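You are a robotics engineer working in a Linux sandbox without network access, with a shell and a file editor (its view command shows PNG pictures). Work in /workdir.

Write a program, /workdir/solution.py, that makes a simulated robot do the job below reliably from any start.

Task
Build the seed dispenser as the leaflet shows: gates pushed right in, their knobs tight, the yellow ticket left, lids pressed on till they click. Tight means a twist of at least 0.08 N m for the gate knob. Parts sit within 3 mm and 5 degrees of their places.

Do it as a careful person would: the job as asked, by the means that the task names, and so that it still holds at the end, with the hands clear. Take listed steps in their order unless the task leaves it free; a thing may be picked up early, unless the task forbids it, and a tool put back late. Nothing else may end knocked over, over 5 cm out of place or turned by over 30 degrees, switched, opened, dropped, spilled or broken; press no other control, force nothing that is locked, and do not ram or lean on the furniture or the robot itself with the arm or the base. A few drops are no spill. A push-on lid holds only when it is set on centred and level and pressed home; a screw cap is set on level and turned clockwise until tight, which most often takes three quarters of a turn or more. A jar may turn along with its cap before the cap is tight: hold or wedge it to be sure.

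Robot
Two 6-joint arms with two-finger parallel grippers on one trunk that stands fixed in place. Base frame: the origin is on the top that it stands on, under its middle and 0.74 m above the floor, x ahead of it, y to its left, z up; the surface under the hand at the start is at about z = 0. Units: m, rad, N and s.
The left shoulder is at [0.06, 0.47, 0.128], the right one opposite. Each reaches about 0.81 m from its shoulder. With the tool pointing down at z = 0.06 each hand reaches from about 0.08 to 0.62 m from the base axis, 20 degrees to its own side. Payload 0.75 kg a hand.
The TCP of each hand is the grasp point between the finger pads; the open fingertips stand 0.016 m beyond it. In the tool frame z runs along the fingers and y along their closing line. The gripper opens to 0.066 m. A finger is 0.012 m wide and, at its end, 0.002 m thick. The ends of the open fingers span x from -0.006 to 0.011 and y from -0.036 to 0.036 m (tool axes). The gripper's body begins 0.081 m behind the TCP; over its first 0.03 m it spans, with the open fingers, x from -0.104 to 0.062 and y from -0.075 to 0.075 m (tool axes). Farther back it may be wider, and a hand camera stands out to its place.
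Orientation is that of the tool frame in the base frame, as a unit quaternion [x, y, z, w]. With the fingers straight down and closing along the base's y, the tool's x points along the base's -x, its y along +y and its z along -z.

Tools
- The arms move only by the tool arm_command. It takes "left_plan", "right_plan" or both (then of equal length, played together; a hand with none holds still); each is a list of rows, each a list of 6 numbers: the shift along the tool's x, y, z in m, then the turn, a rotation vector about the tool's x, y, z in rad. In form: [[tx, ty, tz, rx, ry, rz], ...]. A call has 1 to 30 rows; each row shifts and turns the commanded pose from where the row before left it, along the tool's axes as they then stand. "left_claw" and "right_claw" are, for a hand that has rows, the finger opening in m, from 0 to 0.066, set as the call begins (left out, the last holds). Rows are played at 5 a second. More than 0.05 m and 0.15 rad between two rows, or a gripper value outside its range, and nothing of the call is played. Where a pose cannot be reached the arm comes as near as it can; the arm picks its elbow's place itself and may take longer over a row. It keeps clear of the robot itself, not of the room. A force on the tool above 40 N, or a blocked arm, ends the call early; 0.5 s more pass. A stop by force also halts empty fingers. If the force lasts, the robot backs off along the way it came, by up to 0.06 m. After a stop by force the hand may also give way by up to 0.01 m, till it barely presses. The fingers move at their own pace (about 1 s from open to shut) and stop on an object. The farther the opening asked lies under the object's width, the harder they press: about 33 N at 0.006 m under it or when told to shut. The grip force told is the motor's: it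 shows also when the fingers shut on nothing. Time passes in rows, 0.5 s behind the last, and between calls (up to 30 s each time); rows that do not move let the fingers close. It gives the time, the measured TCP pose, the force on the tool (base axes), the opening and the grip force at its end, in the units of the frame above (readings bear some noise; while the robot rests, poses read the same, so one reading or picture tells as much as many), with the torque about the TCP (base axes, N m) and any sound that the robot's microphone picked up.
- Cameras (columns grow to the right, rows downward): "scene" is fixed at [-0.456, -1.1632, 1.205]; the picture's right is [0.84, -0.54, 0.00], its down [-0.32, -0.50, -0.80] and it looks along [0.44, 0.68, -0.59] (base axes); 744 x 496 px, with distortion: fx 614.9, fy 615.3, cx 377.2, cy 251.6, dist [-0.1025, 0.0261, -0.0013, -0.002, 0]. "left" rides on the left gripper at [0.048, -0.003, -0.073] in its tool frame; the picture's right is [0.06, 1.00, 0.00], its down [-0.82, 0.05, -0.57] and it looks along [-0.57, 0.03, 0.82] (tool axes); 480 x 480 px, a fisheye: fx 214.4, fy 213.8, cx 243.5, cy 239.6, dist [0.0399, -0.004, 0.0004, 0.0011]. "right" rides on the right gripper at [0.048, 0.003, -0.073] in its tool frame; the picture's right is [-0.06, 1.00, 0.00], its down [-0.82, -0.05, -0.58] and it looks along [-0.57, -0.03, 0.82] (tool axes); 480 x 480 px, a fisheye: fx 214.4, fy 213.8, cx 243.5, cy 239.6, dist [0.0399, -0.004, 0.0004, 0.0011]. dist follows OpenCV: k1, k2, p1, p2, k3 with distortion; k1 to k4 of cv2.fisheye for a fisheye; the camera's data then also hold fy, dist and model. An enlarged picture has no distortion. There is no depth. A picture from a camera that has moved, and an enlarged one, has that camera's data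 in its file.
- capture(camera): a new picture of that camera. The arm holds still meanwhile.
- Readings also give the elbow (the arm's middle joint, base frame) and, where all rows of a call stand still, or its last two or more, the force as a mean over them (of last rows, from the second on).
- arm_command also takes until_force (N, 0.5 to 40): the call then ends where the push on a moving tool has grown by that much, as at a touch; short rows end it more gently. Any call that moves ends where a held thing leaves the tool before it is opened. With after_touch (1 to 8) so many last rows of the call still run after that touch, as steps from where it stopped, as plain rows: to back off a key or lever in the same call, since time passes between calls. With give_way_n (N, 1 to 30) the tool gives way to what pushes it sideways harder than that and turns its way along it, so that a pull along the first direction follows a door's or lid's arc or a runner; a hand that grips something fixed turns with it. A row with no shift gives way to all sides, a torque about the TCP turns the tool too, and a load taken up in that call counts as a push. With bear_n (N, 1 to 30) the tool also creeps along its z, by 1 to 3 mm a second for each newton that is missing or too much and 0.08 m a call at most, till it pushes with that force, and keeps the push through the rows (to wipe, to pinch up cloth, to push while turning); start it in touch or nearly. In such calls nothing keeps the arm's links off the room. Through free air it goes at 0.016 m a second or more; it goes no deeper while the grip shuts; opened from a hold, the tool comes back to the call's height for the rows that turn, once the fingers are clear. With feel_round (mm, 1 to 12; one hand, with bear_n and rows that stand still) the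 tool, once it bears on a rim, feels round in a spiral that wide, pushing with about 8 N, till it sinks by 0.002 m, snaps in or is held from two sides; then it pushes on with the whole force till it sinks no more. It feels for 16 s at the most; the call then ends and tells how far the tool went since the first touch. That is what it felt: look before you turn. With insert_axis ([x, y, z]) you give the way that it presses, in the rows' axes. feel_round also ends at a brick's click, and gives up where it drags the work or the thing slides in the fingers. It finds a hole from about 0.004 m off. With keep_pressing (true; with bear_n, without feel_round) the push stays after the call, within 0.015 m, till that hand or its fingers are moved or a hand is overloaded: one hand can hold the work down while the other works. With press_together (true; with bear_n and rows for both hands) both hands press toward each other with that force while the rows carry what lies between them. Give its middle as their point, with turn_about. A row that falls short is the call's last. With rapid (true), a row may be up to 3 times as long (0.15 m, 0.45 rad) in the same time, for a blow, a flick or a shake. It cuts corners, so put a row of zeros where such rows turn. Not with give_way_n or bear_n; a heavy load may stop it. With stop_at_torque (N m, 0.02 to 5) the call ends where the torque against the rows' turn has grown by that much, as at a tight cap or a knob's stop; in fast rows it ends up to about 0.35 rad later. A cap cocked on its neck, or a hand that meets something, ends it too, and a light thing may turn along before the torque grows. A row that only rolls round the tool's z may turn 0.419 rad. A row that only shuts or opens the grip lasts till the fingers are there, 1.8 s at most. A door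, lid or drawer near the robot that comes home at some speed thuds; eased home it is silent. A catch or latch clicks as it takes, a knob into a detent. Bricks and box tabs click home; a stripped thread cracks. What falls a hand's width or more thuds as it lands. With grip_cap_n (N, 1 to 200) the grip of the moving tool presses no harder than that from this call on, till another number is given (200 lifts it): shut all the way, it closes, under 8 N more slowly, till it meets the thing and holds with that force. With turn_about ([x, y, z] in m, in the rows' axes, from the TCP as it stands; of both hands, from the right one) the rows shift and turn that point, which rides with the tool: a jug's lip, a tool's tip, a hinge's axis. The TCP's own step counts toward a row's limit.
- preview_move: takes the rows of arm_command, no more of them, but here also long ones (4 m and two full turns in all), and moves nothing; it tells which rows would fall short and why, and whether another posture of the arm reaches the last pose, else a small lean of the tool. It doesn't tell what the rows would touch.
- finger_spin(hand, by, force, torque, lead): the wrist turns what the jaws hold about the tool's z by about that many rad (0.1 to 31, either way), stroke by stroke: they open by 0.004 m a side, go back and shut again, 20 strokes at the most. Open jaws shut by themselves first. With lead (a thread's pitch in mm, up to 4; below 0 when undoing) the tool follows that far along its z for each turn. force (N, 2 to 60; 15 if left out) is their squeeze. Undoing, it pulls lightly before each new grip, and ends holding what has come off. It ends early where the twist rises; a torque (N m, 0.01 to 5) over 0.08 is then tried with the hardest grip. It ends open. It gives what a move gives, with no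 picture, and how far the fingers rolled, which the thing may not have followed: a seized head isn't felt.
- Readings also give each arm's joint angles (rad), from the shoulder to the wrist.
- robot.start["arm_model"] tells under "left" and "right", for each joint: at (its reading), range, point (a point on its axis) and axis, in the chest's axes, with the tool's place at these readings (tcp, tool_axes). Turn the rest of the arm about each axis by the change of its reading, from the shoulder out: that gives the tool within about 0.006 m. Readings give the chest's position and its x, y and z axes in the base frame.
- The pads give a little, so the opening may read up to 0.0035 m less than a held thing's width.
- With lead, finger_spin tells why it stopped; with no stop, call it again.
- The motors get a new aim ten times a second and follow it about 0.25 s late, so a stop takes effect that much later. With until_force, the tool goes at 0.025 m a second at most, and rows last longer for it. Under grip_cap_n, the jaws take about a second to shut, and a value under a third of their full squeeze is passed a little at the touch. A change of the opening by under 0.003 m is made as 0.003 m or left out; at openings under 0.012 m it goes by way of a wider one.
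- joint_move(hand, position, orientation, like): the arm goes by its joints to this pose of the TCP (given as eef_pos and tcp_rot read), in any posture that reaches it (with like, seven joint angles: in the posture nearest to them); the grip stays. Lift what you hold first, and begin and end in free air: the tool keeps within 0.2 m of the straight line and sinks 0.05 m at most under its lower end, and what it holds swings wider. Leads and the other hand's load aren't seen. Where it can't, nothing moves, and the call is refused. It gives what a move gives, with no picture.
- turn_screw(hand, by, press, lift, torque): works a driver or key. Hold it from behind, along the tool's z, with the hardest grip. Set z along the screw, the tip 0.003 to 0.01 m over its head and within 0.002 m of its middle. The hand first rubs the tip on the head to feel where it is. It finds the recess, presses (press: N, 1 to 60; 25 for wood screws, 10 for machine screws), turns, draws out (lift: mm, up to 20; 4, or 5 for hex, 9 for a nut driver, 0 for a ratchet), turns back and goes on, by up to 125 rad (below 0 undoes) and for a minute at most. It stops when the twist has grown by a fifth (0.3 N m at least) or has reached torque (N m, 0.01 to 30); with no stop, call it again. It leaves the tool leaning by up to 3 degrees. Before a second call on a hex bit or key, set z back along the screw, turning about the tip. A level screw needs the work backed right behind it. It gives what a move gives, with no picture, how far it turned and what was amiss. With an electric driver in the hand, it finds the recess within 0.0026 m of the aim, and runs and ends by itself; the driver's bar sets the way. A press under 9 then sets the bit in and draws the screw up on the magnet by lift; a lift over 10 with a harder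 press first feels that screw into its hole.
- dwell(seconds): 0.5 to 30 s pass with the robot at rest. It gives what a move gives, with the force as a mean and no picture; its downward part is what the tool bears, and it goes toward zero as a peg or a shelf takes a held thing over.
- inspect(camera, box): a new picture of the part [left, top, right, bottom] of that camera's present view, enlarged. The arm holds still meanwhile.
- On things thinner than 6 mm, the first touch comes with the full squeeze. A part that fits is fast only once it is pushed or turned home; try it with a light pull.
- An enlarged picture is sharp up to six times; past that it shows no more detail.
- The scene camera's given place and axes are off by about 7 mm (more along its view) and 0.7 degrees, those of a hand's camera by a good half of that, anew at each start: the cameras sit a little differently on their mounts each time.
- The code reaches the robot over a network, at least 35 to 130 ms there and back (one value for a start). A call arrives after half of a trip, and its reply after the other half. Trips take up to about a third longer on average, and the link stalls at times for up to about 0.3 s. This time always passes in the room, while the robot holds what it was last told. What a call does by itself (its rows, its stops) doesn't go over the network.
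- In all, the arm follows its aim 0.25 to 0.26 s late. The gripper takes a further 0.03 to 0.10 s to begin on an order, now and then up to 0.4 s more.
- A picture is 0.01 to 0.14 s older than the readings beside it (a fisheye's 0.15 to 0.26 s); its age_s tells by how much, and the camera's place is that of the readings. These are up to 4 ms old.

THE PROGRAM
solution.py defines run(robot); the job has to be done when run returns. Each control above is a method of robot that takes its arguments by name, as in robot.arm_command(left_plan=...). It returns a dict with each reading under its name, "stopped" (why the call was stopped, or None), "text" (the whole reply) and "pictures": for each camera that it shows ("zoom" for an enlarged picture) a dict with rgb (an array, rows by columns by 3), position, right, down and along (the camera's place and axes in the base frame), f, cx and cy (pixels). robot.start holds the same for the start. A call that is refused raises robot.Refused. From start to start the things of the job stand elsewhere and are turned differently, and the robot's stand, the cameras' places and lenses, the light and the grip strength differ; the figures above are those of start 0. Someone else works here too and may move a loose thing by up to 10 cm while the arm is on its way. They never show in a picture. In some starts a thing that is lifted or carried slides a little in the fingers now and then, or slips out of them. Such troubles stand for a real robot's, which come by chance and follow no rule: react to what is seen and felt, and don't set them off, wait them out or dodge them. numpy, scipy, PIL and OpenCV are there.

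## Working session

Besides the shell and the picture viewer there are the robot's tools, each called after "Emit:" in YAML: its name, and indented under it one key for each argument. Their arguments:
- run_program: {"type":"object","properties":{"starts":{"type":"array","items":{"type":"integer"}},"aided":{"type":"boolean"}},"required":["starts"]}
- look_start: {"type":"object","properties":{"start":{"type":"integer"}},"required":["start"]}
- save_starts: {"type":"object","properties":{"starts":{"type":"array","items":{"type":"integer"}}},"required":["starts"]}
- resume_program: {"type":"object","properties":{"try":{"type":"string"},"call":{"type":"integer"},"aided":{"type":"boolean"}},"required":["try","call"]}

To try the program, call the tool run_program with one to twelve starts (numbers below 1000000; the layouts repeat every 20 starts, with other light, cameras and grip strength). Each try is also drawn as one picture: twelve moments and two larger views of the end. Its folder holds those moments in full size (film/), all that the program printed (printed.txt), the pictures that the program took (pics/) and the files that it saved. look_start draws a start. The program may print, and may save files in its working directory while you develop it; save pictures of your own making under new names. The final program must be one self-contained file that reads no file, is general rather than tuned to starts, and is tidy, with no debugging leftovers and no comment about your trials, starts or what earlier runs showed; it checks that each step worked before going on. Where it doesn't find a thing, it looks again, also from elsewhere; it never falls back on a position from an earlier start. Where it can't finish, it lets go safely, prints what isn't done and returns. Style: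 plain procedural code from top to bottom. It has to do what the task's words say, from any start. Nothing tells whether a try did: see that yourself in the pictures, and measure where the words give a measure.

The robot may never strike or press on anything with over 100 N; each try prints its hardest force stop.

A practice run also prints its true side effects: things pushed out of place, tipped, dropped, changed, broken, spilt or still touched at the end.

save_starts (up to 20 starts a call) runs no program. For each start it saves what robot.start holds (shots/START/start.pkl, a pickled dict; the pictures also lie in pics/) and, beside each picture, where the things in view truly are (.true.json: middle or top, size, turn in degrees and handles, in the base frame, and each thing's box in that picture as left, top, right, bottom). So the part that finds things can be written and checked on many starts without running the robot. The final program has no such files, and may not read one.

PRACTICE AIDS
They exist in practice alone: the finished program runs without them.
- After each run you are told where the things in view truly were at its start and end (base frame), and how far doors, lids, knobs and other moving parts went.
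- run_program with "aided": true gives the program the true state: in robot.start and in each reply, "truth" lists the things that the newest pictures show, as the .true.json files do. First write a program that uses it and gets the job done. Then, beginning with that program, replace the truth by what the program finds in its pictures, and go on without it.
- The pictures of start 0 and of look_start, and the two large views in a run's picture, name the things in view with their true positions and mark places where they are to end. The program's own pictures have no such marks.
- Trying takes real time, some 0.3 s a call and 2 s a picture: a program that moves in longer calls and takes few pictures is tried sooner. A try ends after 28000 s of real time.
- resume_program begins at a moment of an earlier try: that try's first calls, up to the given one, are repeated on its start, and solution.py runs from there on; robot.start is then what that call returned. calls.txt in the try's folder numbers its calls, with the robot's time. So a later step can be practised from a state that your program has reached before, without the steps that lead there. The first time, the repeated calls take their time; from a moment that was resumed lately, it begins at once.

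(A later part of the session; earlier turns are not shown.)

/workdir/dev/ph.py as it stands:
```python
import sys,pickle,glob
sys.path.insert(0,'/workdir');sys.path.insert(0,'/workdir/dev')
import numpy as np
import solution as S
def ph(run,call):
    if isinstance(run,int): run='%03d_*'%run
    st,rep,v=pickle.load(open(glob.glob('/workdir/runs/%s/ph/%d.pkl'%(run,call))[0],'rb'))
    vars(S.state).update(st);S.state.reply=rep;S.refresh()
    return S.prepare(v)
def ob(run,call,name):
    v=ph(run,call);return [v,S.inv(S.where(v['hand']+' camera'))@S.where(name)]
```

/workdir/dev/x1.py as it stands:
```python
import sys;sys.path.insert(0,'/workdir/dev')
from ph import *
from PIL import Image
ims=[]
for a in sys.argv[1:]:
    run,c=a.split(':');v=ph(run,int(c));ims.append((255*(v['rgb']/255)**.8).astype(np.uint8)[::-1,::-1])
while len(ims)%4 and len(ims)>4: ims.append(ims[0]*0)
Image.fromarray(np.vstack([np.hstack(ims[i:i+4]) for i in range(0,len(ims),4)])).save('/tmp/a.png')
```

```bash
cd /workdir; cat src/f_move.py
```

```text
# ---------------------------------------------------------------- moving

# How far a joint's command goes before the joint turns back.
FRICTION = np.array([0.08, 0, 0.15, 0.15, 0.15, 0.15]) * DEG
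# How far a joint hangs below its command for each N m that it bears, by what it last did.
SAG_LIFTING, SAG_RESTING, SAG_LOWERING = 0.25 * DEG, 0.12 * DEG, 0.05 * DEG
PARKED = {"left": pointing(0.27, 0.42, 0.26), "right": pointing(0.25, -0.36, 0.26)}


def note(reply):
    state.reply = reply
    state.clicked = state.clicked or any(sound in reply["text"] for sound in ("click", "snap"))
    for hand in HANDS:
        state.q[hand] = read_joints(reply, hand)
    refresh()
    return reply


def joints_to(hand, T):
    """The joint readings at which the tool is truly at T, or None if it is out of reach."""
    wanted = T
    for attempt in range(3):
        q = joints_for(hand, wanted)
        if q is None:
            return None
        wanted = wanted @ inv(true_tool(hand, q)) @ T
    return joints_for(hand, wanted)


def reach_for(hand, T):
    q = joints_to(hand, T)
    if q is None:
        raise Trouble("the %s arm can't reach where it has to" % hand)
    return q


def span(hand, a, b):
    """How far the tool's far ends move between two sets of joint angles."""
    d = untwist(inv(tool_at(hand, a)) @ tool_at(hand, b))
    return max(np.linalg.norm(d[:3]), 0.25 * np.linalg.norm(d[3:]), 0.25 * np.abs(b - a).max())


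def subdivide(hand, path, step):
    points = [path[0]]
    for end in path[1:]:
        start = points[-1]
        middle = (start + end) / 2
        count = int(np.ceil((span(hand, start, middle) + span(hand, middle, end)) / step - 1e-6))
        points += [start + (end - start) * (k + 1) / count for k in range(count)]
    return points


def lose_aim(hand):
    """After a stop, or a move that the robot made by itself, its command is known only roughly."""
    state.aim[hand] = state.q[hand]
    state.unsure.add(hand)


def regain_aim(hand):
    if hand in state.unsure:
        state.unsure.remove(hand)
        T, state.aim[hand] = tool_at(hand, state.q[hand]), state.q[hand]
        note(state.robot.joint_move(hand=hand, position=T[:3, 3].tolist(),
                                    orientation=Rotation.from_matrix(T[:3, :3]).as_quat().tolist()))


def play(hand, rows, **settings):
    """Plays some rows. Tells whether a limit on the torque ended them; any other stop is trouble."""
    reply = note(state.robot.arm_command(**{hand + "_plan": rows}, **settings))
    if reply["stopped"] or "out of reach" in reply["text"]:
        lose_aim(hand)
        if "stop_at_torque" not in settings or "torque" not in str(reply["stopped"]):
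            raise Trouble("the %s arm was stopped: %s" % (hand, reply["stopped"] or "out of reach"))
    return bool(reply["stopped"])


def send(hand, path, step=0.025, rest=0, claw=None):
    """Commands the arm along joint angles, at most step a row, and then rests for some rows."""
    poses = [tool_at(hand, q) for q in subdivide(hand, [state.aim[hand]] + list(path), step)]
    rows = [untwist(inv(a) @ b).tolist() for a, b in zip(poses, poses[1:])] + [[0.0] * 6] * max(rest, 2 - len(poses))
    for first in range(0, len(rows), 30):
        play(hand, rows[first:first + 30], **({} if claw is None else {hand + "_claw": float(np.clip(claw, 0, 0.066))}))
    state.aim[hand] = path[-1]


def set_claw(hand, opening):
    send(hand, [state.aim[hand]], rest=2, claw=opening)
    for attempt in range(4):
        before = opening_of(hand)
        send(hand, [state.aim[hand]])
        if abs(opening_of(hand) - before) < 0.0004:
            break


def shoulder_slack(hand, way):
    """How far the shoulder's command has to go before the joint follows it down (way 1) or up (way -1)."""
    sag, load = (state.q[hand] - state.aim[hand])[1], weight_on_joints(hand, state.q[hand])[1]
    return way * max(0, way * (sag - load * (SAG_LOWERING if way > 0 else 0.95 * SAG_LIFTING)))


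def slack(hand, change):
    """What a change of the joints needs on top to get over their friction."""
    way = np.sign(change) * (np.abs(change) > np.array([0.02, 0.1, 0.02, 0.02, 0.02, 0.02]) * DEG)
    extra = np.where(way != state.way[hand], way * FRICTION, 0)
    state.way[hand] = np.where(way != 0, way, state.way[hand])
    extra[1] = shoulder_slack(hand, way[1])
    return extra


def nudge(hand, T, point=(0, 0, 0)):
    """Moves the command by as much as a point of the tool is off its place at the true pose T.
    The shoulder turns back only with a jerk, so the other joints make small moves of that kind for it."""
    here = where(hand)
    skewed = untwist(inv(here) @ T)[3:]
    U = here @ twist(np.r_[0, 0, 0, 0.7 * skewed * max(0, 1 - 0.25 * DEG / (np.linalg.norm(skewed) + 1e-9))])
    U[:3, 3] += carry(T, point) - carry(U, point)
    change = reach_for(hand, U) - reach_for(hand, here)
    if abs(change[1]) < 0.4 * DEG and abs(shoulder_slack(hand, np.sign(change[1]))) > 0.7 * DEG:
        J = jacobian(hand, state.q[hand])
        J = np.vstack([J[:3] - skew(here[:3, :3] @ point) @ J[3:], 0.06 * J[3:]])
        change = np.linalg.lstsq(J * [1, 0, 1, 1, 1, 1], J @ change, rcond=None)[0]
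    send(hand, [state.aim[hand] + change + slack(hand, change)], 0.01)


def steer(hand, T, point=(0, 0, 0), within=1.0, tries=5):
    """Brings a point of the tool to within so many mm of its place at the pose T."""
    for attempt in range(tries):
        if np.abs(carry(T, point) - carry(where(hand), point)).max() < within * MM:
            break
        nudge(hand, T, point)


def glide(hand, T, step=0.012, rest=0):
    """A straight move to the true pose T."""
    start = where(hand)
    change = untwist(inv(start) @ T)
    count = max(1, int(np.ceil(max(np.linalg.norm(change[:3]), 0.25 * np.linalg.norm(change[3:])) / step)))
    path = [reach_for(hand, start @ twist(change * k / count)) for k in range(count + 1)]
    offset = state.aim[hand] - path[0] + slack(hand, path[-1] - path[0])
    send(hand, [q + offset for q in path[1:]], 0.03, rest)


def relax(hand):
    """Takes the push off the arm, so that it doesn't spring when the fingers open."""
    sag = SAG_RESTING * weight_on_joints(hand, state.q[hand]) * [0, 1, 1, 0, 0, 0]
    send(hand, [state.q[hand] + state.droop[hand] - sag], 0.006)


def raised(T, height):
    return pose(0, 0, height) @ T


def backed(T, distance):
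    return T @ pose(0, 0, -distance)


# ---------------------------------------------------------------- keeping clear

def as_obstacles(bodies):
    """Bodies with the bounds that make a quick first test."""
    return {"bodies": [(model, inv(T)) for model, T in bodies],
            "low": np.array([carry(T, corners_of(model)).min(0) for model, T in bodies]),
            "high": np.array([carry(T, corners_of(model)).max(0) for model, T in bodies])}


def obstacles_for(hand, but=(), other_arm=True, extra=()):
    """All that a hand must not meet."""
    bodies = thing_bodies(list(but) + held_in(hand)) + state.furniture + state.keep_out + list(extra)
    return as_obstacles(bodies + (arm_bodies(other_hand(hand)) if other_arm else []))


def some_points(model):
    return model["points"][::max(1, len(model["points"]) // 200)]


def gap_to(model, points, enough):
    points = points[((points > model["low"] - enough) & (points < model["high"] + enough)).all(1)]
    return (model["planes"][:, :, :3] @ points.T + model["planes"][:, :, 3:]).max(1).min() if len(points) else enough


def clearance(bodies, obstacles, enough=0.02, floor=True):
    """The least gap between some bodies and the obstacles or the table, told up to enough."""
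    least = enough
    for model, T in bodies:
        points = carry(T, some_points(model))
        least = min(least, points[:, 2].min() if floor else least)
        near = (obstacles["low"] < points.max(0) + enough).all(1) & (obstacles["high"] > points.min(0) - enough).all(1)
        for k in np.flatnonzero(near):
            other, back = obstacles["bodies"][k]
            least = min(least, gap_to(other, carry(back, points), enough),
                        gap_to(model, carry(inv(back @ T), some_points(other)), enough))
    return least


def arm_clearance(hand, q, obstacles, opening=None):
    T = true_tool(hand, q)
    bodies = hand_bodies(T, opening_of(hand) if opening is None else opening) + link_bodies(hand, q)
    return clearance(bodies + [(MODELS[kind_of(name)], T @ state.value[name]) for name in held_in(hand)], obstacles, 0.03)


def is_folded(hand, q):
    """Whether a posture has the hand at the arm's own upper link, or the wrist over the waist's axis, where the arm can't be steered."""
    T, places, _ = arm_frames(hand, q)
    outward = np.array([np.cos(q[0]), MIRROR[hand][0] * np.sin(q[0]), 0])
    return (places[3] - places[0]) @ outward < 0.06 \
        or q[2] > 2 and clearance(hand_bodies(T, 0.066), as_obstacles(link_bodies(hand, q)[:1]), 0.04, False) < 0.03


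def lifted(q, angle):
    """The same posture with the upper arm drawn back, which raises the hand and brings it in."""
    return (q + np.array([0, -1, 0.25, 0, 0.5, 0]) * angle).clip(LOWEST, HIGHEST)


def straightened(path, free):
    """A path without its needless corners, and without its start."""
    if len(path) < 2:
        return []
    farthest = next((k for k in range(len(path) - 1, 1, -1) if free(path[0], path[k])), 1)
    return [path[farthest]] + straightened(path[farthest:], free)


def wander(start, goal, free):
    """A way between two postures, found by growing a random tree from each, or None."""
    dice, trees = np.random.default_rng(0), ([[start]], [[goal]])
    for count in range(500):
        grown, other = trees[count % 2], trees[1 - count % 2]
        target = lifted(dice.normal((start + goal) / 2, 0.5), 0.3).clip(LOWEST + [0, 0, 0.2, 0, 2.2, 0], HIGHEST)
        way = min(grown, key=lambda w: np.linalg.norm(w[-1] - target))
        q = way[-1] + (target - way[-1]) * min(1, dice.uniform(0.1, 0.5) / np.linalg.norm(target - way[-1]))
        if free(way[-1], q):
            grown.append(way + [q])
            back = min(other, key=lambda w: np.linalg.norm(w[-1] - q))
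            if free(q, back[-1]):
                whole = (grown[-1] + back[::-1])[::-1 if count % 2 else 1]
                return straightened(whole, free)
    return None


def find_path(hand, goal):
    """Joint angles by which the arm gets to the goal in free air, or None."""
    start, obstacles = state.q[hand], obstacles_for(hand)
    ends = [(true_tool(hand, q)[:3, 3], arm_clearance(hand, q, obstacles)) for q in (start, goal)]

    def free(a, b):
        for q in subdivide(hand, [a, b], 0.015)[1:]:
            at = true_tool(hand, q)[:3, 3]
            needed = min([0.024] + [0.7 * gap + 0.12 * np.linalg.norm(at - end) - 0.001 for end, gap in ends])
            if arm_clearance(hand, q, obstacles) < needed or is_folded(hand, q) and not is_folded(hand, start):
                return False
        return True

    def ways_out(q):
        ways = []
        for back, up in ((0, 0), (0.06, 0), (0.13, 0), (0, 0.07), (0, 0.14)):
            first = joints_for(hand, raised(backed(tool_at(hand, q), back), up)) if back or up else q
            if first is not None and free(q, first):
                for angle in (0, 0.1, 0.2, 0.35, 0.5, 0.7, 0.9):
                    if not free(first, lifted(first, angle)):
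                        break
                    ways.append((3 * (back + up) + angle, [first, lifted(first, angle)]))
        return ways

    if free(start, goal):
        return [goal]
    pairs = [(a + b, out, home) for (a, out), (b, home) in product(ways_out(start), ways_out(goal))]
    for _, out, home in sorted(pairs, key=lambda pair: pair[0])[:150]:
        if free(out[-1], home[-1]):
            return out + home[::-1] + [goal]
    return wander(start, goal, free)


def make_way(hand, goal):
    """A path to the goal. Where there is none, the other arm gets out of the way and this one rises from between things."""
    for attempt in range(4):
        path = find_path(hand, goal)
        if path is not None:
            return path
        obstacles, higher = obstacles_for(hand), [joints_to(hand, raised(where(hand), 0.01 * k)) for k in range(1, 5)]
        needed = min(0.005, arm_clearance(hand, state.q[hand], obstacles) - 0.002)
        if not state.parked[other_hand(hand)]:
            park(other_hand(hand))
        elif all(q is not None and arm_clearance(hand, q, obstacles) > needed for q in higher):
            glide(hand, raised(where(hand), 0.04), 0.008, rest=2)
        else:
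            break
    raise Trouble("the %s arm has no free way" % hand)


def travel(hand, T, claw=None):
    """Takes the tool through free air to the true pose T."""
    regain_aim(hand)
    goal = reach_for(hand, T)
    path = make_way(hand, goal)
    state.parked[hand] = False
    path = subdivide(hand, [state.q[hand]] + path, 0.028)
    last = path[max(0, len(path) - 2)]
    path = path[:-1] + [last + (goal - last) * share for share in (0.6, 0.9, 1)]
    send(hand, [q - np.where(q < before, SAG_LIFTING, SAG_LOWERING) * weight_on_joints(hand, q) * [0, 1, 1, 0, 0, 0]
                for before, q in zip(path, path[1:])], 0.035, 2, claw)
    if span(hand, goal, state.q[hand]) > 0.03:
        lose_aim(hand)
        raise Trouble("the %s arm is held up" % hand)
    state.way[hand] = np.sign(goal - last)
    state.droop[hand] = (goal - state.q[hand]) * [0, 0, 0, 1, 1, 1]


def park(hand):
    if not state.parked[hand]:
        state.parked[hand] = True
        travel(hand, PARKED[hand])
        state.parked[hand] = True
```

```bash
cd /workdir; sed -n 75,197p src/a_geom.py; dev/lg.sh 045_start18 251 293 175 | grep -v "support"
```

```text
def stands(T):
    return T[2, 2] > 0.97


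def yaw_of(T):
    return np.degrees(np.arctan2(T[1, 0], T[0, 0]))


# ---------------------------------------------------------------- solid models

def box(x0, x1, y0, y1, z0, z1):
    return [(x, y, z) for x in (x0, x1) for y in (y0, y1) for z in (z0, z1)]


def slab(x, y, dx, dy, z0, z1):
    return box(x - dx / 2, x + dx / 2, y - dy / 2, y + dy / 2, z0, z1)


def prism(outline, z0, z1):
    return [(x, y, z) for x, y in outline for z in (z0, z1)]


def frame(x, y, dx, dy, hx, hy, z0, z1, bevel=0.0):
    """Four walls, dx by dy outside, round a hole of hx by hy whose upper edge may be bevelled."""
    def section(outer, inner):
        top = [(inner / 2, z1 - bevel), (inner / 2 + bevel, z1)] if bevel else [(inner / 2, z1)]
        return [(inner / 2, z0), (outer / 2, z0), (outer / 2, z1)] + top
    return [[(x + s * a, y + b, z) for a, z in section(dx, hx) for b in (-dy / 2, dy / 2)] for s in (-1, 1)] + \
           [[(x + b, y + s * a, z) for a, z in section(dy, hy) for b in (-dx / 2, dx / 2)] for s in (-1, 1)]


def faces_of(corners):
    planes = []
    for plane in ConvexHull(corners).equations:
        if not any(np.allclose(plane, other, atol=1e-6) for other in planes):
            planes.append(plane)
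    return np.array(planes)


def stack_planes(solids):
    planes = [faces_of(corners) for corners in solids]
    most = max(len(p) for p in planes)
    return np.array([np.vstack([p] + [p[:1]] * (most - len(p))) for p in planes])


def build_model(solids, milky=(), spacing=2.0):
    """Points along the creases of a union of convex solids, given by their corners in mm."""
    every = [np.array(s, float) * MM for s in list(solids) + list(milky)]
    planes = stack_planes(every)
    points, tangents = [], []
    for corners in every:
        faces = faces_of(corners)
        on = np.abs(corners @ faces[:, :3].T + faces[:, 3]) < 1e-7
        for i in range(len(corners)):
            for j in range(i):
                if (on[i] & on[j]).sum() < 2:
                    continue
                way = corners[j] - corners[i]
                length = np.linalg.norm(way)
                count = int(round(length / (spacing * MM)))
                for t in (np.arange(count) + 0.5) / max(count, 1):
                    points.append(corners[i] + t * way)
                    tangents.append(way / length)
    points, tangents = np.array(points), np.array(tangents)
    u = np.cross(tangents, np.eye(3)[np.abs(tangents).argmin(1)])
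    u /= np.linalg.norm(u, axis=1, keepdims=True)
    v = np.cross(tangents, u)
    filled = np.zeros(len(points), int)
    for a in (np.arange(24) + 0.5) * np.pi / 12:
        probe = points + 0.1 * MM * (np.cos(a) * u + np.sin(a) * v)
        filled += ((planes[:, :, :3] @ probe.T + planes[:, :, 3:]).max(1) < 0).any(0)
    keep = np.flatnonzero((filled != 12) & (filled < 24))
    cells = np.c_[np.round(points[keep] / (0.5 * MM)), np.round(np.abs(tangents[keep]))]
    keep = keep[np.sort(np.unique(cells, axis=0, return_index=True)[1])]
    corners = np.vstack(every)
    return {"points": points[keep], "tangents": tangents[keep], "solids": every, "planes": planes,
            "opaque": planes[:len(solids)], "milky": planes[len(solids):], "low": corners.min(0), "high": corners.max(0)}


def hidden(points, eye, planes):
    """Which points a set of convex solids hides from the eye."""
    if not len(planes) or not len(points):
        return np.zeros(len(points), bool)
    a = (planes[:, :, :3] @ points.T + planes[:, :, 3:] + 0.05 * MM).astype(np.float32)
    b = (planes[:, :, :3] @ eye + planes[:, :, 3]).astype(np.float32)[:, :, None]
    closing = a - b
    t = a / np.where(np.abs(closing) < 1e-9, -1e-9, closing)
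    enter = np.where(closing > 1e-9, t, 0).max(1).clip(0)
    leave = np.where(closing > 1e-9, 1, t).min(1).clip(None, 1)
    return (enter < leave).any(0)


def merge(placed):
    """One model made of several (model, pose) pairs."""
    def stacked(key):
        most = max(m[key].shape[1] for m, T in placed)
        return np.vstack([np.concatenate([m[key]] + [m[key][:, :1]] * (most - m[key].shape[1]), 1) @ inv(T) for m, T in placed])

    points = np.vstack([carry(T, m["points"]) for m, T in placed])
    return {"points": points, "tangents": np.vstack([m["tangents"] @ T[:3, :3].T for m, T in placed]),
            "solids": [carry(T, corners) for m, T in placed for corners in m["solids"]],
            "opaque": stacked("opaque"), "milky": stacked("milky"), "low": points.min(0), "high": points.max(0)}


def corners_of(model):
    return np.array(box(*np.c_[model["low"], model["high"]].ravel()))


def middle_of(model):
    return (model["low"] + model["high"]) / 2


def radius_of(model):
    return np.linalg.norm(model["high"] - model["low"]) / 2


def apart(model, T, U):
    """How far a model's points lie from each other in two poses."""
    return np.sqrt(np.mean(np.sum((carry(T, model["points"]) - carry(U, model["points"])) ** 2, 1)))


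[251 356s]   accept #158 l foot m=0.48 n=1030 d [-0.5 -0.1  0.2 -0.1  0.2  0. ] sd [1.  1.  0.6 0.2 0.2 0.5]
[251 356s]   accept #159 l pan m=0.57 n=319 d [ 0.1  0.3  0.3  0.1 -0.3 -0. ] sd [0.5 0.6 0.6 0.6 0.5 0.5]
[251 356s]   accept #160 r foot m=0.48 n=1177 d [ 0.2  0.7  1.5  0.  -0.1 -0.1] sd [1.3 1.5 1.4 0.3 0.3 0.4]
[251 356s]   accept #161 r pan m=0.57 n=324 d [-0.7  0.3 -0.3 -0.1  0.1 -0. ] sd [0.4 0.5 0.4 0.5 0.4 0.3]
[251 356s]   accept #162 l grid m=0.45 n=900 d [-0.   0.2 -0.2  0.5  0.2  0.1] sd [1.  0.2 1.  0.4 1.2 0.4]
[251 356s]   accept #163 r grid m=0.41 n=945 d [ 0.1 -0.4 -2.  -0.5  0.2  0.1] sd [0.4 0.4 0.4 0.4 0.4 0.3]
[251 356s]   LOOK grid True go 39.3 aside [ 0.4 -0.1  0. ] turn [ 0.6  0.5 -0.4]
[252 358s]     mv go 26.4 aside [ 1.  -0.6  0. ] turn [0.1 0.  0.1] F [1.1, -1.3, 1.5] M [0.04, 0.14, 0.01] e [ 0.  -0.7  0.5 -0.2 -0.7  0.4] op 46.9
[253 359s]     mv go 22.7 aside [0.3 0.5 0. ] turn [ 0.1 -0.   0.1] F [1.4, -1.5, 1.7] M [0.03, 0.11, 0.02] e [ 0.1 -0.6  0.4 -0.1 -0.6  0.3] op 46.9
[255 359s]   accept #164 l foot m=0.51 n=692 d [-0.2 -0.6  0.6 -0.1  0.  -0. ] sd [0.3 0.3 0.3 0.2 0.2 0.2]
[255 359s]   accept #165 l pan m=0.62 n=368 d [-0.1 -0.5  0.4 -0.2 -0.  -0. ] sd [0.2 0.3 0.3 0.3 0.2 0.2]
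[255 359s]   accept #166 r foot m=0.49 n=1097 d [ 0.  -0.1  0.3 -0.  -0.   0.1] sd [0.3 0.3 0.3 0.1 0.2 0.2]
[255 359s]   accept #167 r pan m=0.54 n=299 d [-0.4  0.1 -0.4  0.1  0.3  0.1] sd [0.3 0.2 0.2 0.2 0.2 0.2]
[255 359s]   accept #168 l grid m=0.43 n=900 d [-0.   0.1  0.3  0.2 -0.1  0. ] sd [0.2 0.1 0.2 0.2 0.2 0.2]
[255 359s]   accept #169 r grid m=0.42 n=968 d [ 0.1 -0.4 -0.5 -0.1  0.1  0. ] sd [0.3 0.3 0.2 0.2 0.2 0.2]
[255 359s]   LOOK grid True go 22.4 aside [0.5 0.7 0. ] turn [ 0.2 -0.2  0.1]
[256 361s]     mv go 18.8 aside [-0.4  0.8  0. ] turn [ 0.2 -0.2  0.3] F [0.4, -0.7, 1.9] M [0.07, 0.11, 0.05] e [ 0.1 -0.3  0.1  0.  -0.3  0.1] op 46.9
[257 362s]     mv go 16.5 aside [-1.9  0.2  0. ] turn [ 0.2  0.3 -0.2] F [-0.7, 1.6, 0.9] M [0.11, -0.01, 0.06] e [ 0.2 -0.4 -0.3 -0.3 -0.4  0.6] op 46.9
[258 362s]     mv go 14.2 aside [-0.9  0.9  0. ] turn [ 0.3  0.5 -0.3] F [-2.5, 2.7, 0.9] M [0.09, 0.06, 0.03] e [ 0.1 -0.5 -0.4 -0.5 -0.4  0.7] op 46.9
[259 363s]     mv go 13.6 aside [-0.3  1.   0. ] turn [ 0.4  0.3 -0.1] F [-3.3, 2.6, 0.0] M [0.07, 0.09, 0.02] e [ 0.1 -0.5 -0.5 -0.4 -0.5  0.8] op 46.9
[260 364s]     mv go 12.7 aside [0.2 0.5 0. ] turn [ 0.4  0.4 -0.1] F [-3.5, 3.9, -0.2] M [-0.04, 0.05, 0.03] e [ 0.2 -0.7 -0.4 -0.4 -0.7  0.9] op 46.9
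[261 365s]     mv go 12.8 aside [0.3 0.4 0. ] turn [ 0.4  0.4 -0.1] F [-3.4, 4.0, 0.7] M [0.0, 0.06, 0.04] e [ 0.3 -0.7 -0.3 -0.4 -0.7  1. ] op 46.9
[262 366s]     mv go 12.6 aside [ 1.3 -1.4  0. ] turn [0.1 0.  0.4] F [-1.0, -1.1, 0.6] M [0.1, 0.19, 0.07] e [ 0.3 -0.8  0.1 -0.3 -0.6  0.5] op 46.9
[263 367s]     mv go 11.8 aside [ 1.2 -2.9  0. ] turn [-0.2 -0.2  0.4] F [0.2, -0.8, 6.7] M [-0.24, 0.26, 0.06] e [ 0.1 -0.8  0.4 -0.3 -0.3  0.1] op 46.9
[263 367s] ENTER grid True go 11.8 aside [ 1.2 -2.9  0. ] turn [-0.2 -0.2  0.4]
[263 367s] ENTER grid True go 11.8 aside [ 1.2 -2.9  0. ] turn [-0.2 -0.2  0.4]
[265 367s]   accept #170 l foot m=0.50 n=633 d [-0.   0.8 -0.1  0.3  0.3  0. ] sd [0.2 0.2 0.2 0.2 0.1 0.1]
[265 367s]   accept #171 l pan m=0.79 n=163 d [ 0.3  0.1 -0.4 -0.  -0.1  0.1] sd [0.2 0.2 0.2 0.2 0.2 0.1]
[265 367s]   accept #172 r foot m=0.57 n=1009 d [-0.   0.   0.4  0.   0.  -0.1] sd [0.3 0.2 0.2 0.1 0.1 0.1]
[265 367s]   accept #173 r pan m=0.76 n=168 d [-0.1  0.1  0.1  0.1  0.1 -0. ] sd [0.2 0.2 0.2 0.2 0.2 0.1]
[265 367s]   accept #174 l grid m=0.46 n=900 d [-2.1 -0.1  0.9 -0.   0.8 -0.2] sd [1.  0.2 1.  0.3 1.2 0.3]
[265 367s]   accept #175 r grid m=0.42 n=941 d [-0.  -0.3 -0.3 -0.1  0.2  0.1] sd [0.3 0.2 0.3 0.3 0.4 0.2]
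[265 367s]   LOOK grid True go 12.5 aside [-0.9 -3.2  0. ] turn [-0.4  0.6  0.2]
[265 367s] ENTER grid True go 12.5 aside [-0.9 -3.2  0. ] turn [-0.4  0.6  0.2]
[266 369s]     mv go 12.4 aside [-0.9 -3.3  0. ] turn [-0.5  0.5  0.2] F [2.2, -3.0, 7.4] M [-0.44, 0.28, 0.11] e [-0.1 -0.7  0.4 -0.7  0.2  0. ] op 46.9
[267 370s]     mv go 9.7 aside [-0.5 -3.4  0. ] turn [-0.7  0.3  0.4] F [-4.9, 3.0, 12.9] M [-0.55, 0.23, 0.0] e [-0.1  0.2  0.6 -0.6 -0.6 -0. ] op 46.9
[268 371s]     mv go 8.6 aside [-0.9 -3.5  0. ] turn [-0.7  0.1  0.4] F [-2.5, -0.6, 13.5] M [-0.69, 0.24, 0.01] e [-0.4  0.3  0.7 -0.7 -0.3 -0.6] op 47.3
[269 372s]     mv go 6.0 aside [-0.7 -3.6  0. ] turn [-0.8 -0.3  0.4] F [-5.3, 1.7, 21.6] M [-0.38, 0.26, 0.13] e [-0.5  1.   0.7 -0.6 -0.7 -0.5] op 47.3
[270 373s]     mv go 5.9 aside [-0.6 -3.7  0. ] turn [-0.9 -0.3  0.4] F [-6.5, 1.3, 23.4] M [-0.26, 0.23, 0.22] e [-0.8  1.1  0.9 -0.7 -0.6 -1.2] op 47.3
[271 374s]     mv go 5.9 aside [-0.6 -3.7  0. ] turn [-0.9 -0.5  0.3] F [-4.3, -0.9, 25.3] M [-0.28, 0.18, 0.26] e [-1.1  1.3  1.  -0.7 -0.1 -1.6] op 47.3
[272 374s]     mv go 5.9 aside [-0.6 -3.7  0. ] turn [-0.9 -0.5  0.3] F [-6.0, -0.4, 23.1] M [-0.72, 0.07, 0.21] e [-1.4  1.4  1.1 -0.8  0.1 -2. ] op 47.3
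[273 376s]     mv go 6.0 aside [-0.6 -3.7  0. ] turn [-1.  -0.5  0.3] F [-1.6, 1.2, 0.8] M [-0.24, -0.17, -0.07] e [ 0.  -0.9 -0.4 -0.4  0.   0.2] op 47.3
[275 376s]   accept #176 l foot m=0.50 n=632 d [-0.1  0.6  0.1  0.2  0.3  0. ] sd [0.2 0.2 0.2 0.1 0.1 0.1]
[275 376s]   accept #177 l pan m=0.71 n=213 d [ 0.1 -0.4 -0.6 -0.2 -0.   0.1] sd [0.2 0.2 0.2 0.2 0.2 0.1]
[275 376s]   accept #178 r foot m=0.56 n=1036 d [-0.1 -0.1  0.2 -0.  -0.  -0. ] sd [0.2 0.2 0.2 0.1 0.1 0.1]
[275 376s]   accept #179 r pan m=0.71 n=209 d [-0.1 -0.1  0.   0.1  0.1 -0. ] sd [0.2 0.2 0.2 0.1 0.1 0.1]
[275 376s]   SHIFTED grid [-0.8 -0.5  1.3 -3.4  1.3  0.2]
[275 376s]   accept #180 l grid m=0.44 n=868 d [-0.1 -0.1  0.1 -0.   0.2 -0.1] sd [1.9 0.4 1.9 0.6 2.5 0.6]
[275 376s]   accept #181 r grid m=0.47 n=916 d [ 0.1  0.1 -0.1 -0.3 -0.2  0.2] sd [0.3 0.3 0.3 0.3 0.4 0.3]
[275 376s]   LOOK grid True go 7.5 aside [-1.6 -4.2  0. ] turn [-4.6  0.9  0.5]
[276 378s]     mv go 10.5 aside [-1.4 -2.2  0. ] turn [-1.9  0.2  0.2] F [-3.6, 3.2, 3.3] M [-0.38, 0.11, -0.09] e [-0.1 -0.1 -0.8 -0.5  0.3  0.1] op 47.3
[277 380s]     mv go 9.2 aside [-1.6 -3.7  0. ] turn [-2.1 -0.   0.4] F [-6.9, 4.2, 13.2] M [-0.47, 0.18, 0.02] e [-0.2  0.5 -0.2 -0.6 -0.7  0. ] op 47.6
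[278 380s]     mv go 5.9 aside [-1.4 -3.3  0. ] turn [-1.3 -0.1  0.2] F [-10.0, 7.4, 9.7] M [-1.16, -0.05, -0.12] e [-0.5  0.5 -0.5 -0.8  0.1 -0.3] op 47.6
[279 381s]     mv go 5.9 aside [-1.3 -3.3  0. ] turn [-1.3 -0.1  0.2] F [-12.1, 10.2, 17.8] M [-1.41, 0.28, -0.23] e [-0.5  1.   0.1 -0.9 -1.  -0.1] op 47.6
[280 382s]     mv go 5.9 aside [-1.4 -3.3  0. ] turn [-1.3 -0.   0.2] F [-13.1, 10.1, 19.5] M [-1.96, 0.46, -0.26] e [-0.7  1.2 -0.1 -1.4 -0.6 -0.4] op 47.6
[281 383s]     mv go 5.9 aside [-1.3 -3.1  0. ] turn [-1.1 -0.2  0.2] F [-15.7, 10.4, 18.7] M [-2.72, 0.28, -0.38] e [-1.   1.5 -0.2 -1.7 -0.3 -0.7] op 47.6
[282 384s]     mv go 5.9 aside [-1.3 -3.1  0. ] turn [-1.1 -0.1  0.3] F [-17.9, 12.1, 20.2] M [-2.71, 0.11, -0.26] e [-1.2  1.7 -0.2 -2.  -0.1 -1. ] op 47.6
[283 386s]     mv go 6.2 aside [-1.4 -2.2  0. ] turn [-0.7 -0.   0.1] F [-1.6, 2.2, 0.1] M [-0.02, -0.02, 0.0] e [ 0.  -0.9 -0.3 -0.2 -0.4  0.5] op 47.6
[285 386s]   accept #182 l foot m=0.46 n=529 d [-0.  -0.3  0.  -0.1  0.2 -0. ] sd [0.3 0.3 0.3 0.1 0.1 0.1]
[285 386s]   accept #183 l pan m=0.73 n=120 d [ 0.1  0.  -0.2 -0.  -0.   0. ] sd [0.2 0.2 0.2 0.2 0.2 0.1]
[285 386s]   accept #184 r foot m=0.50 n=999 d [-0.2 -0.2  0.1 -0.  -0.1  0. ] sd [0.2 0.2 0.2 0.1 0.1 0.1]
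[285 386s]   accept #185 r pan m=0.71 n=143 d [-0.  -0.  -0.   0.1  0.   0.2] sd [0.2 0.2 0.2 0.1 0.1 0.1]
[285 386s]   SHIFTED grid [ 1.9 -0.3  0.6 -2.8  1.3  0.5]
[285 386s]   accept #186 l grid m=0.43 n=901 d [-0.3 -0.4  0.4 -0.7  0.5 -0.1] sd [1.9 0.4 1.9 0.6 2.5 0.6]
[285 386s]   accept #187 r grid m=0.44 n=912 d [ 0.   0.2 -0.1  0.1 -0.4  0.1] sd [0.3 0.3 0.4 0.3 0.4 0.3]
[285 386s]   LOOK grid True go 7.3 aside [ 0.1 -2.5  0. ] turn [-4.1  1.5  0.5]
[286 388s]     mv go 7.2 aside [0.5 0.6 0. ] turn [-2.3  0.7  0.7] F [-4.8, 6.3, 1.7] M [-1.48, 0.36, -0.33] e [ 0.5 -0.2 -0.9 -0.9  0.7  0.6] op 47.6
[287 389s]     mv go 7.1 aside [0.4 0.5 0. ] turn [-2.3  0.7  0.7] F [-12.0, 12.1, 13.3] M [-2.29, 0.13, -0.55] e [ 0.5  0.4 -0.3 -1.1 -0.5  0.9] op 47.6
[288 390s]     mv go 7.8 aside [0.6 0.5 0. ] turn [-1.7  0.2  1.1] F [-14.6, 16.9, 13.8] M [-3.41, 0.43, -0.79] e [ 0.9  1.  -0.8 -1.6 -0.   0.5] op 47.9
[289 390s]     mv go 8.4 aside [0.6 0.2 0. ] turn [-1.1  0.   1.2] F [-16.2, 20.2, 16.7] M [-3.56, 0.55, -0.71] e [ 1.1  1.3 -0.9 -1.8 -0.  -0.2] op 47.9
[290 391s]     mv go 8.9 aside [ 0.8 -0.   0. ] turn [-0.9 -0.1  1.3] F [-15.2, 18.8, 19.5] M [-3.72, 0.89, -0.66] e [ 1.2  1.6 -0.8 -2.  -0.2 -0.7] op 47.9
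[291 393s]     mv go 8.9 aside [ 1.1 -0.2  0. ] turn [-0.8  0.   1. ] F [-4.6, 5.0, 2.7] M [-2.17, -0.43, -0.76] e [ 0.  -1.  -0.2 -0.4 -0.1  0.6] op 47.9
[293 393s]   accept #188 l foot m=0.44 n=573 d [ 0.   0.3  0.4 -0.   0.5 -0.1] sd [0.3 0.3 0.3 0.1 0.1 0.1]
[293 393s]   accept #189 l pan m=0.72 n=190 d [ 0.6 -0.2  0.6  0.  -0.1 -0.3] sd [0.2 0.2 0.2 0.2 0.1 0.1]
[293 393s]   NO MATCH #190 r ['foot', 'pan'] (np.float64(0.17), 1070)
[293 393s]   NO MATCH #191 r ['pan'] (np.float64(0.27), 244)
[293 393s]   accept #192 l grid m=0.42 n=918 d [-0.4 -0.1 -0.2 -0.   0.3 -0.5] sd [1.  0.2 1.  0.4 1.2 0.4]
[293 393s]   accept #193 r grid m=0.44 n=952 d [-0.1  0.   0.4 -0.3 -0.2 -0.2] sd [0.3 0.2 0.3 0.3 0.4 0.2]
[293 393s]   LOOK grid True go 8.6 aside [ 0.2 -0.2  0. ] turn [-1.   0.2  0.7]
```

```bash
cd /workdir; cat src/g_look.py
```

```text
# ---------------------------------------------------------------- looking

GOOD_MATCH = 0.35
SLIPPING = spread((4, 0.2, 4), (1, 6, 1))


def convinces(found):
    """Whether enough of a model's edges were found; of a large model a smaller share will do."""
    return found["count"] >= 20 and found["match"] > min(GOOD_MATCH, 0.22 + 3 / np.sqrt(found["count"]))


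def fisheye_pixels(hand, rays):
    lens = state.lens[hand]
    K = np.array([[lens["f"], 0, lens["cx"]], [0, lens["fy"], lens["cy"]], [0, 0, 1]])
    return cv2.fisheye.distortPoints(np.array([rays], float), K, np.array(lens["dist"], float))[0]


def photograph(hand, points, margin=0.06):
    """An enlarged picture that shows these points."""
    let_drift()
    X = carry(inv(where(hand + " camera")), points)
    rays = (X[:, :2] / X[:, 2:].clip(0.02)).clip(-1.9, 1.9)
    middle = (rays.min(0) + rays.max(0)) / 2
    half = np.maximum((rays.max(0) - rays.min(0)) / 2 + margin, 0.12)
    a, b, c, d = fisheye_pixels(hand, middle + half * [(-1, -1), (1, -1), (-1, 1), (1, 1)])
    window = np.clip([max(a[0], c[0]), max(a[1], b[1]), min(b[0], d[0]), min(c[1], d[1])], [0, 0, 20, 20], [460, 460, 480, 480])
    window[2:] = np.maximum(window[2:], window[:2] + 20)
    view = prepare(state.robot.inspect(camera=hand, box=[int(round(v)) for v in window])["pictures"]["zoom"])
    view["hand"] = hand
    return view


def outline_of(names):
    return np.vstack([carry(where(name), corners_of(MODELS[kind_of(name)])) for name in names])


def in_the_way(eye, model, T, bodies):
    """Those of the bodies that may hide some of a model from the eye."""
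    target = carry(T, middle_of(model)) - eye
    distance = np.linalg.norm(target)
    kept = []
    for other, U in bodies:
        centre = carry(U, middle_of(other)) - eye
        along = np.clip(centre @ target / distance ** 2, 0, 1)
        if np.linalg.norm(centre - along * target) < radius_of(other) + along * radius_of(model):
            kept.append((other, U))
    return kept


def bodies_before(view, but):
    return thing_bodies(but) + state.furniture + arm_bodies(view["hand"])[:2] + arm_bodies(other_hand(view["hand"]))


def blockers_for(view, model, T, but):
    return in_the_way(where(view["hand"] + " camera")[:3, 3], model, T, bodies_before(view, but))


def body_of(names):
    """One model of several things, in the frame of the first."""
    if len(names) == 1:
        return MODELS[kind_of(names[0])]
    back = inv(where(names[0]))
    return merge([(MODELS[kind_of(name)], back @ where(name)) for name in names])


def placed(view):
    return dict(view, eye=where(view["hand"] + " camera"))


def fit_in(view, model, T, cov, blockers, start=None):
    """A fit to one picture, with what the picture alone tells. With a start, it looks no farther than that."""
    if start is None:
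        found = fit([placed(view)], model, T, cov, blockers)
    else:
        found = polish([placed(view)], model, start, T, np.linalg.cholesky(cov), blockers)
    information = np.linalg.inv(found["cov"]) - np.linalg.inv(cov)
    return dict(found, information=information, slope=np.linalg.solve(cov, untwist(inv(T) @ found["pose"])))


def accept(view, name, found, floor, centre):
    """Updates the beliefs by a fit, which is trusted to no better than the covariance floor about a point of the model."""
    change = untwist(inv(where(name)) @ found["pose"])
    about = adjoint(pose(*centre))
    soften = np.linalg.inv(np.eye(6) + found["information"] @ (about @ floor @ about.T + np.diag(0.05 * change) ** 2))
    absorb(relative(name, view["hand"] + " camera")[0], soften @ found["information"],
           soften @ (found["information"] @ change + found["slope"]))


def overlaps(model, T, but):
    """Whether a model at T would stand where a known thing stands."""
    standing = [name for name in state.things if name not in but and state.parent[name] is None]
    points = carry(T, (middle_of(model) + some_points(model) * 3) / 4)
    for other, U in state.furniture + [(MODELS[kind_of(name)], where(name)) for name in standing]:
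        local = carry(inv(U), points)
        if ((local > other["low"] - [0, 0, 0.1]) & (local < other["high"] + [0, 0, 0.1])).all(1).mean() > 0.1:
            return True
    return False


def shown_share(eye, model, T, bodies):
    """How much of a model's side that faces the eye is left in sight by the bodies."""
    points = carry(T, some_points(model))
    clear = ~hidden(some_points(model), carry(inv(T), eye), model["opaque"])
    count = clear.sum()
    for other, U in in_the_way(eye, model, T, bodies):
        clear &= ~hidden(carry(inv(U), points), carry(inv(U), eye), other["opaque"])
    return clear.sum() / max(1, count)


def merit_of(found, view, model):
    """A fit's match, which counts for less where little of the model is in the picture."""
    facing = (~hidden(model["points"], carry(inv(found["pose"]), view["eye"][:3, 3]), model["opaque"])).sum()
    return found["match"] * min(1, found["count"] / max(1, 0.6 * facing))


def support_for(view, name, T):
    """How much of a picture speaks for a part's lying near T. Creases that fall together in it count once."""
    model = MODELS[kind_of(name)]
    blockers = blockers_for(view, model, T, [name])
    seen = gather([placed(view)], model, fit_in(view, model, T, spread(1, 1), blockers, T)["pose"], blockers)[0]
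    if not len(seen["uv"]):
        return 0.0
    strength, offset, weight = measure([view], [seen], 6)
    spacing = max(3, 0.002 * view["f"] / np.linalg.norm((placed(view)["eye"] - T)[:3, 3]))
    crowd = (np.linalg.norm(seen["uv"][:, None] - seen["uv"], axis=2) < spacing).sum(1)
    return 2 * ((strength * np.exp(-0.5 * offset ** 2)).max(1) - 0.3 * weight) @ (seen["plain"] / crowd)


def step_for(model):
    return min(0.004, max(0.002, radius_of(model) / 14))


def guesses(view, model, around, reach, turns, cov, but):
    """Fits of a model that is shifted along the table and turned on it from a pose, the best first."""
    likely = sweep(placed(view), model, [around], reach, turns, step_for(model))
    fits = [fit_in(view, model, T, cov, blockers_for(view, model, T, but))
            for T in islice((T for T in likely if not overlaps(model, T, but)), 6)]
    return sorted(fits, key=lambda found: -merit_of(found, placed(view), model))


def sense(view, names, floor=spread(0.2, 0.2)):
    """Fits things, taken as one body, near where they are believed to be. Tells whether they are there."""
    model, T = body_of(names), where(names[0])
    cov = 1.5 * relative(names[0], view["hand"] + " camera")[1] + spread(0.3, 0.2)
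    doubt = np.sqrt(np.trace(T[:2, :3] @ cov[:3, :3] @ T[:2, :3].T))
    if doubt > 0.012 and state.parent[names[0]] is None:
        limit = in_own_axes(T, spread((4, 4, 1000), (90, 90, 3)), middle_of(model))
        narrowed = np.linalg.inv(np.linalg.inv(cov) + np.linalg.inv(limit))
        found = (guesses(view, model, T, min(0.08, 2.5 * doubt), 8, narrowed, names) + [{"count": 0}])[0]
    else:
        found = fit_in(view, model, T, cov, blockers_for(view, model, T, names))
    if convinces(found):
        accept(view, names[0], found, floor, middle_of(model))
    return convinces(found)


def about_pinch(name, cov):
    """A covariance about the pinch point, in the tool's axes, told in the axes of the held part."""
    A = adjoint(inv(PINCH @ state.value[name]))
    return A @ cov @ A.T


def leeway_of(name):
    """How far a part may have shifted unnoticed: a covariance, and poses into which it may have swung."""
    if state.parent[name] not in HANDS:
        return spread((0.1, 0.1, 4), 0.1) if kind_of(name) == "pane" else spread(3.5, 3), []
    pinch = where(state.parent[name]) @ inv(PINCH)
    return about_pinch(name, SLIPPING), [pinch @ pose(pitch=angle) @ inv(pinch) @ where(name) for angle in (-45, -30, -15, 15, 30, 45)]


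def sense_together(views, name):
    """Fits a part to the pictures of both hands at once, which leaves less room for a false fit. If it suits
    them clearly better somewhere within its leeway, it has shifted. Tells whether it was seen."""
    def doubt(view):
        return 1.5 * relative(name, view["hand"] + " camera")[1] + spread(0.3, 0.2)

    def best_near(T, cov):
        T = fit([placed(view) for view in views], model, T, cov, blockers)["pose"]
        fits = [fit_in(view, model, T, spread(0.6, 0.4), blockers, T) for view in views]
        return {"pose": T, "match": sum(f["match"] * f["count"] for f in fits) / max(20, sum(f["count"] for f in fits))}

    model, cov, seen = body_of(with_contents(name)), min(map(doubt, views), key=np.trace), False
    blockers = [body for view in views for body in blockers_for(view, model, where(name), with_contents(name))]
    leeway, swings = leeway_of(name)
    best, shifted = best_near(where(name), cov), best_near(where(name), cov + leeway)
    if max(best["match"], shifted["match"]) < GOOD_MATCH + 0.05:
        shifted = max([shifted] + [best_near(T, cov + leeway) for T in swings], key=lambda found: found["match"])
    if shifted["match"] > max(GOOD_MATCH, 1.1 * best["match"] + 0.02):
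        believe(name, state.parent[name], inv(where(state.parent[name])) @ shifted["pose"], cov + leeway / 9)
        best = shifted
    for view in views if best["match"] > 0.8 * GOOD_MATCH else ():
        found = fit_in(view, model, where(name), doubt(view), blockers, best["pose"])
        if convinces(found):
            accept(view, name, found, spread(0.2, 0.25), middle_of(model))
            seen = True
    return seen


def calibrate_fingers(hand):
    """Finds where the camera truly sits on the hand, by the fingers that it sees."""
    for opening in (0.066, 0.03):
        set_claw(hand, opening)
        model, name = finger_creases(opening_of(hand)), hand + " fingers"
        view = photograph(hand, carry(where(name), model["points"]))
        for attempt in range(2):
            cov = relative(name, hand + " camera")[1] + spread(0.3, 0.2)
            found = fit_in(view, model, where(name), cov, ())
            if found["match"] > GOOD_MATCH:
                accept(view, name, found, spread(0.15, 0.15), (0, 0, 0))
    set_claw(hand, 0.066)


def viewpoints(hand, target, distance, tilt):
    """Reachable tool poses from which the hand's camera looks at a point past the fingers, the handiest first."""
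    obstacles, found = obstacles_for(hand), []
    ahead = np.degrees(np.arctan2(*(target - SHOULDER[hand])[1::-1]))
    for lean in (0, 15, 30, 45, 60, 75):
        for aside in (0, -25, 25, -50, 50, -75, 75):
            T = pointing(*target, ahead + aside, lean) @ pose(-0.045, 0, 0.073 - distance)
            q = joints_to(hand, T)
            if q is not None and q[2] > 0.6 and arm_clearance(hand, q, obstacles) > 0.025:
                found.append((abs(lean - tilt) + 0.3 * abs(aside), T))
    return [T for _, T in sorted(found, key=lambda f: f[0])]
```

```bash
cd /workdir; ls runs/045_start18/ph | sort -n | awk -F. '$1>250 && $1<300' | tr '\n' ' '; python dev/x1.py 045_start18:254 045_start18:255 045_start18:264 045_start18:265 045_start18:274 045_start18:275 045_start18:292 045_start18:293
```

```text
251.pkl 254.pkl 255.pkl 264.pkl 265.pkl 274.pkl 275.pkl 284.pkl 285.pkl 292.pkl 293.pkl 
```

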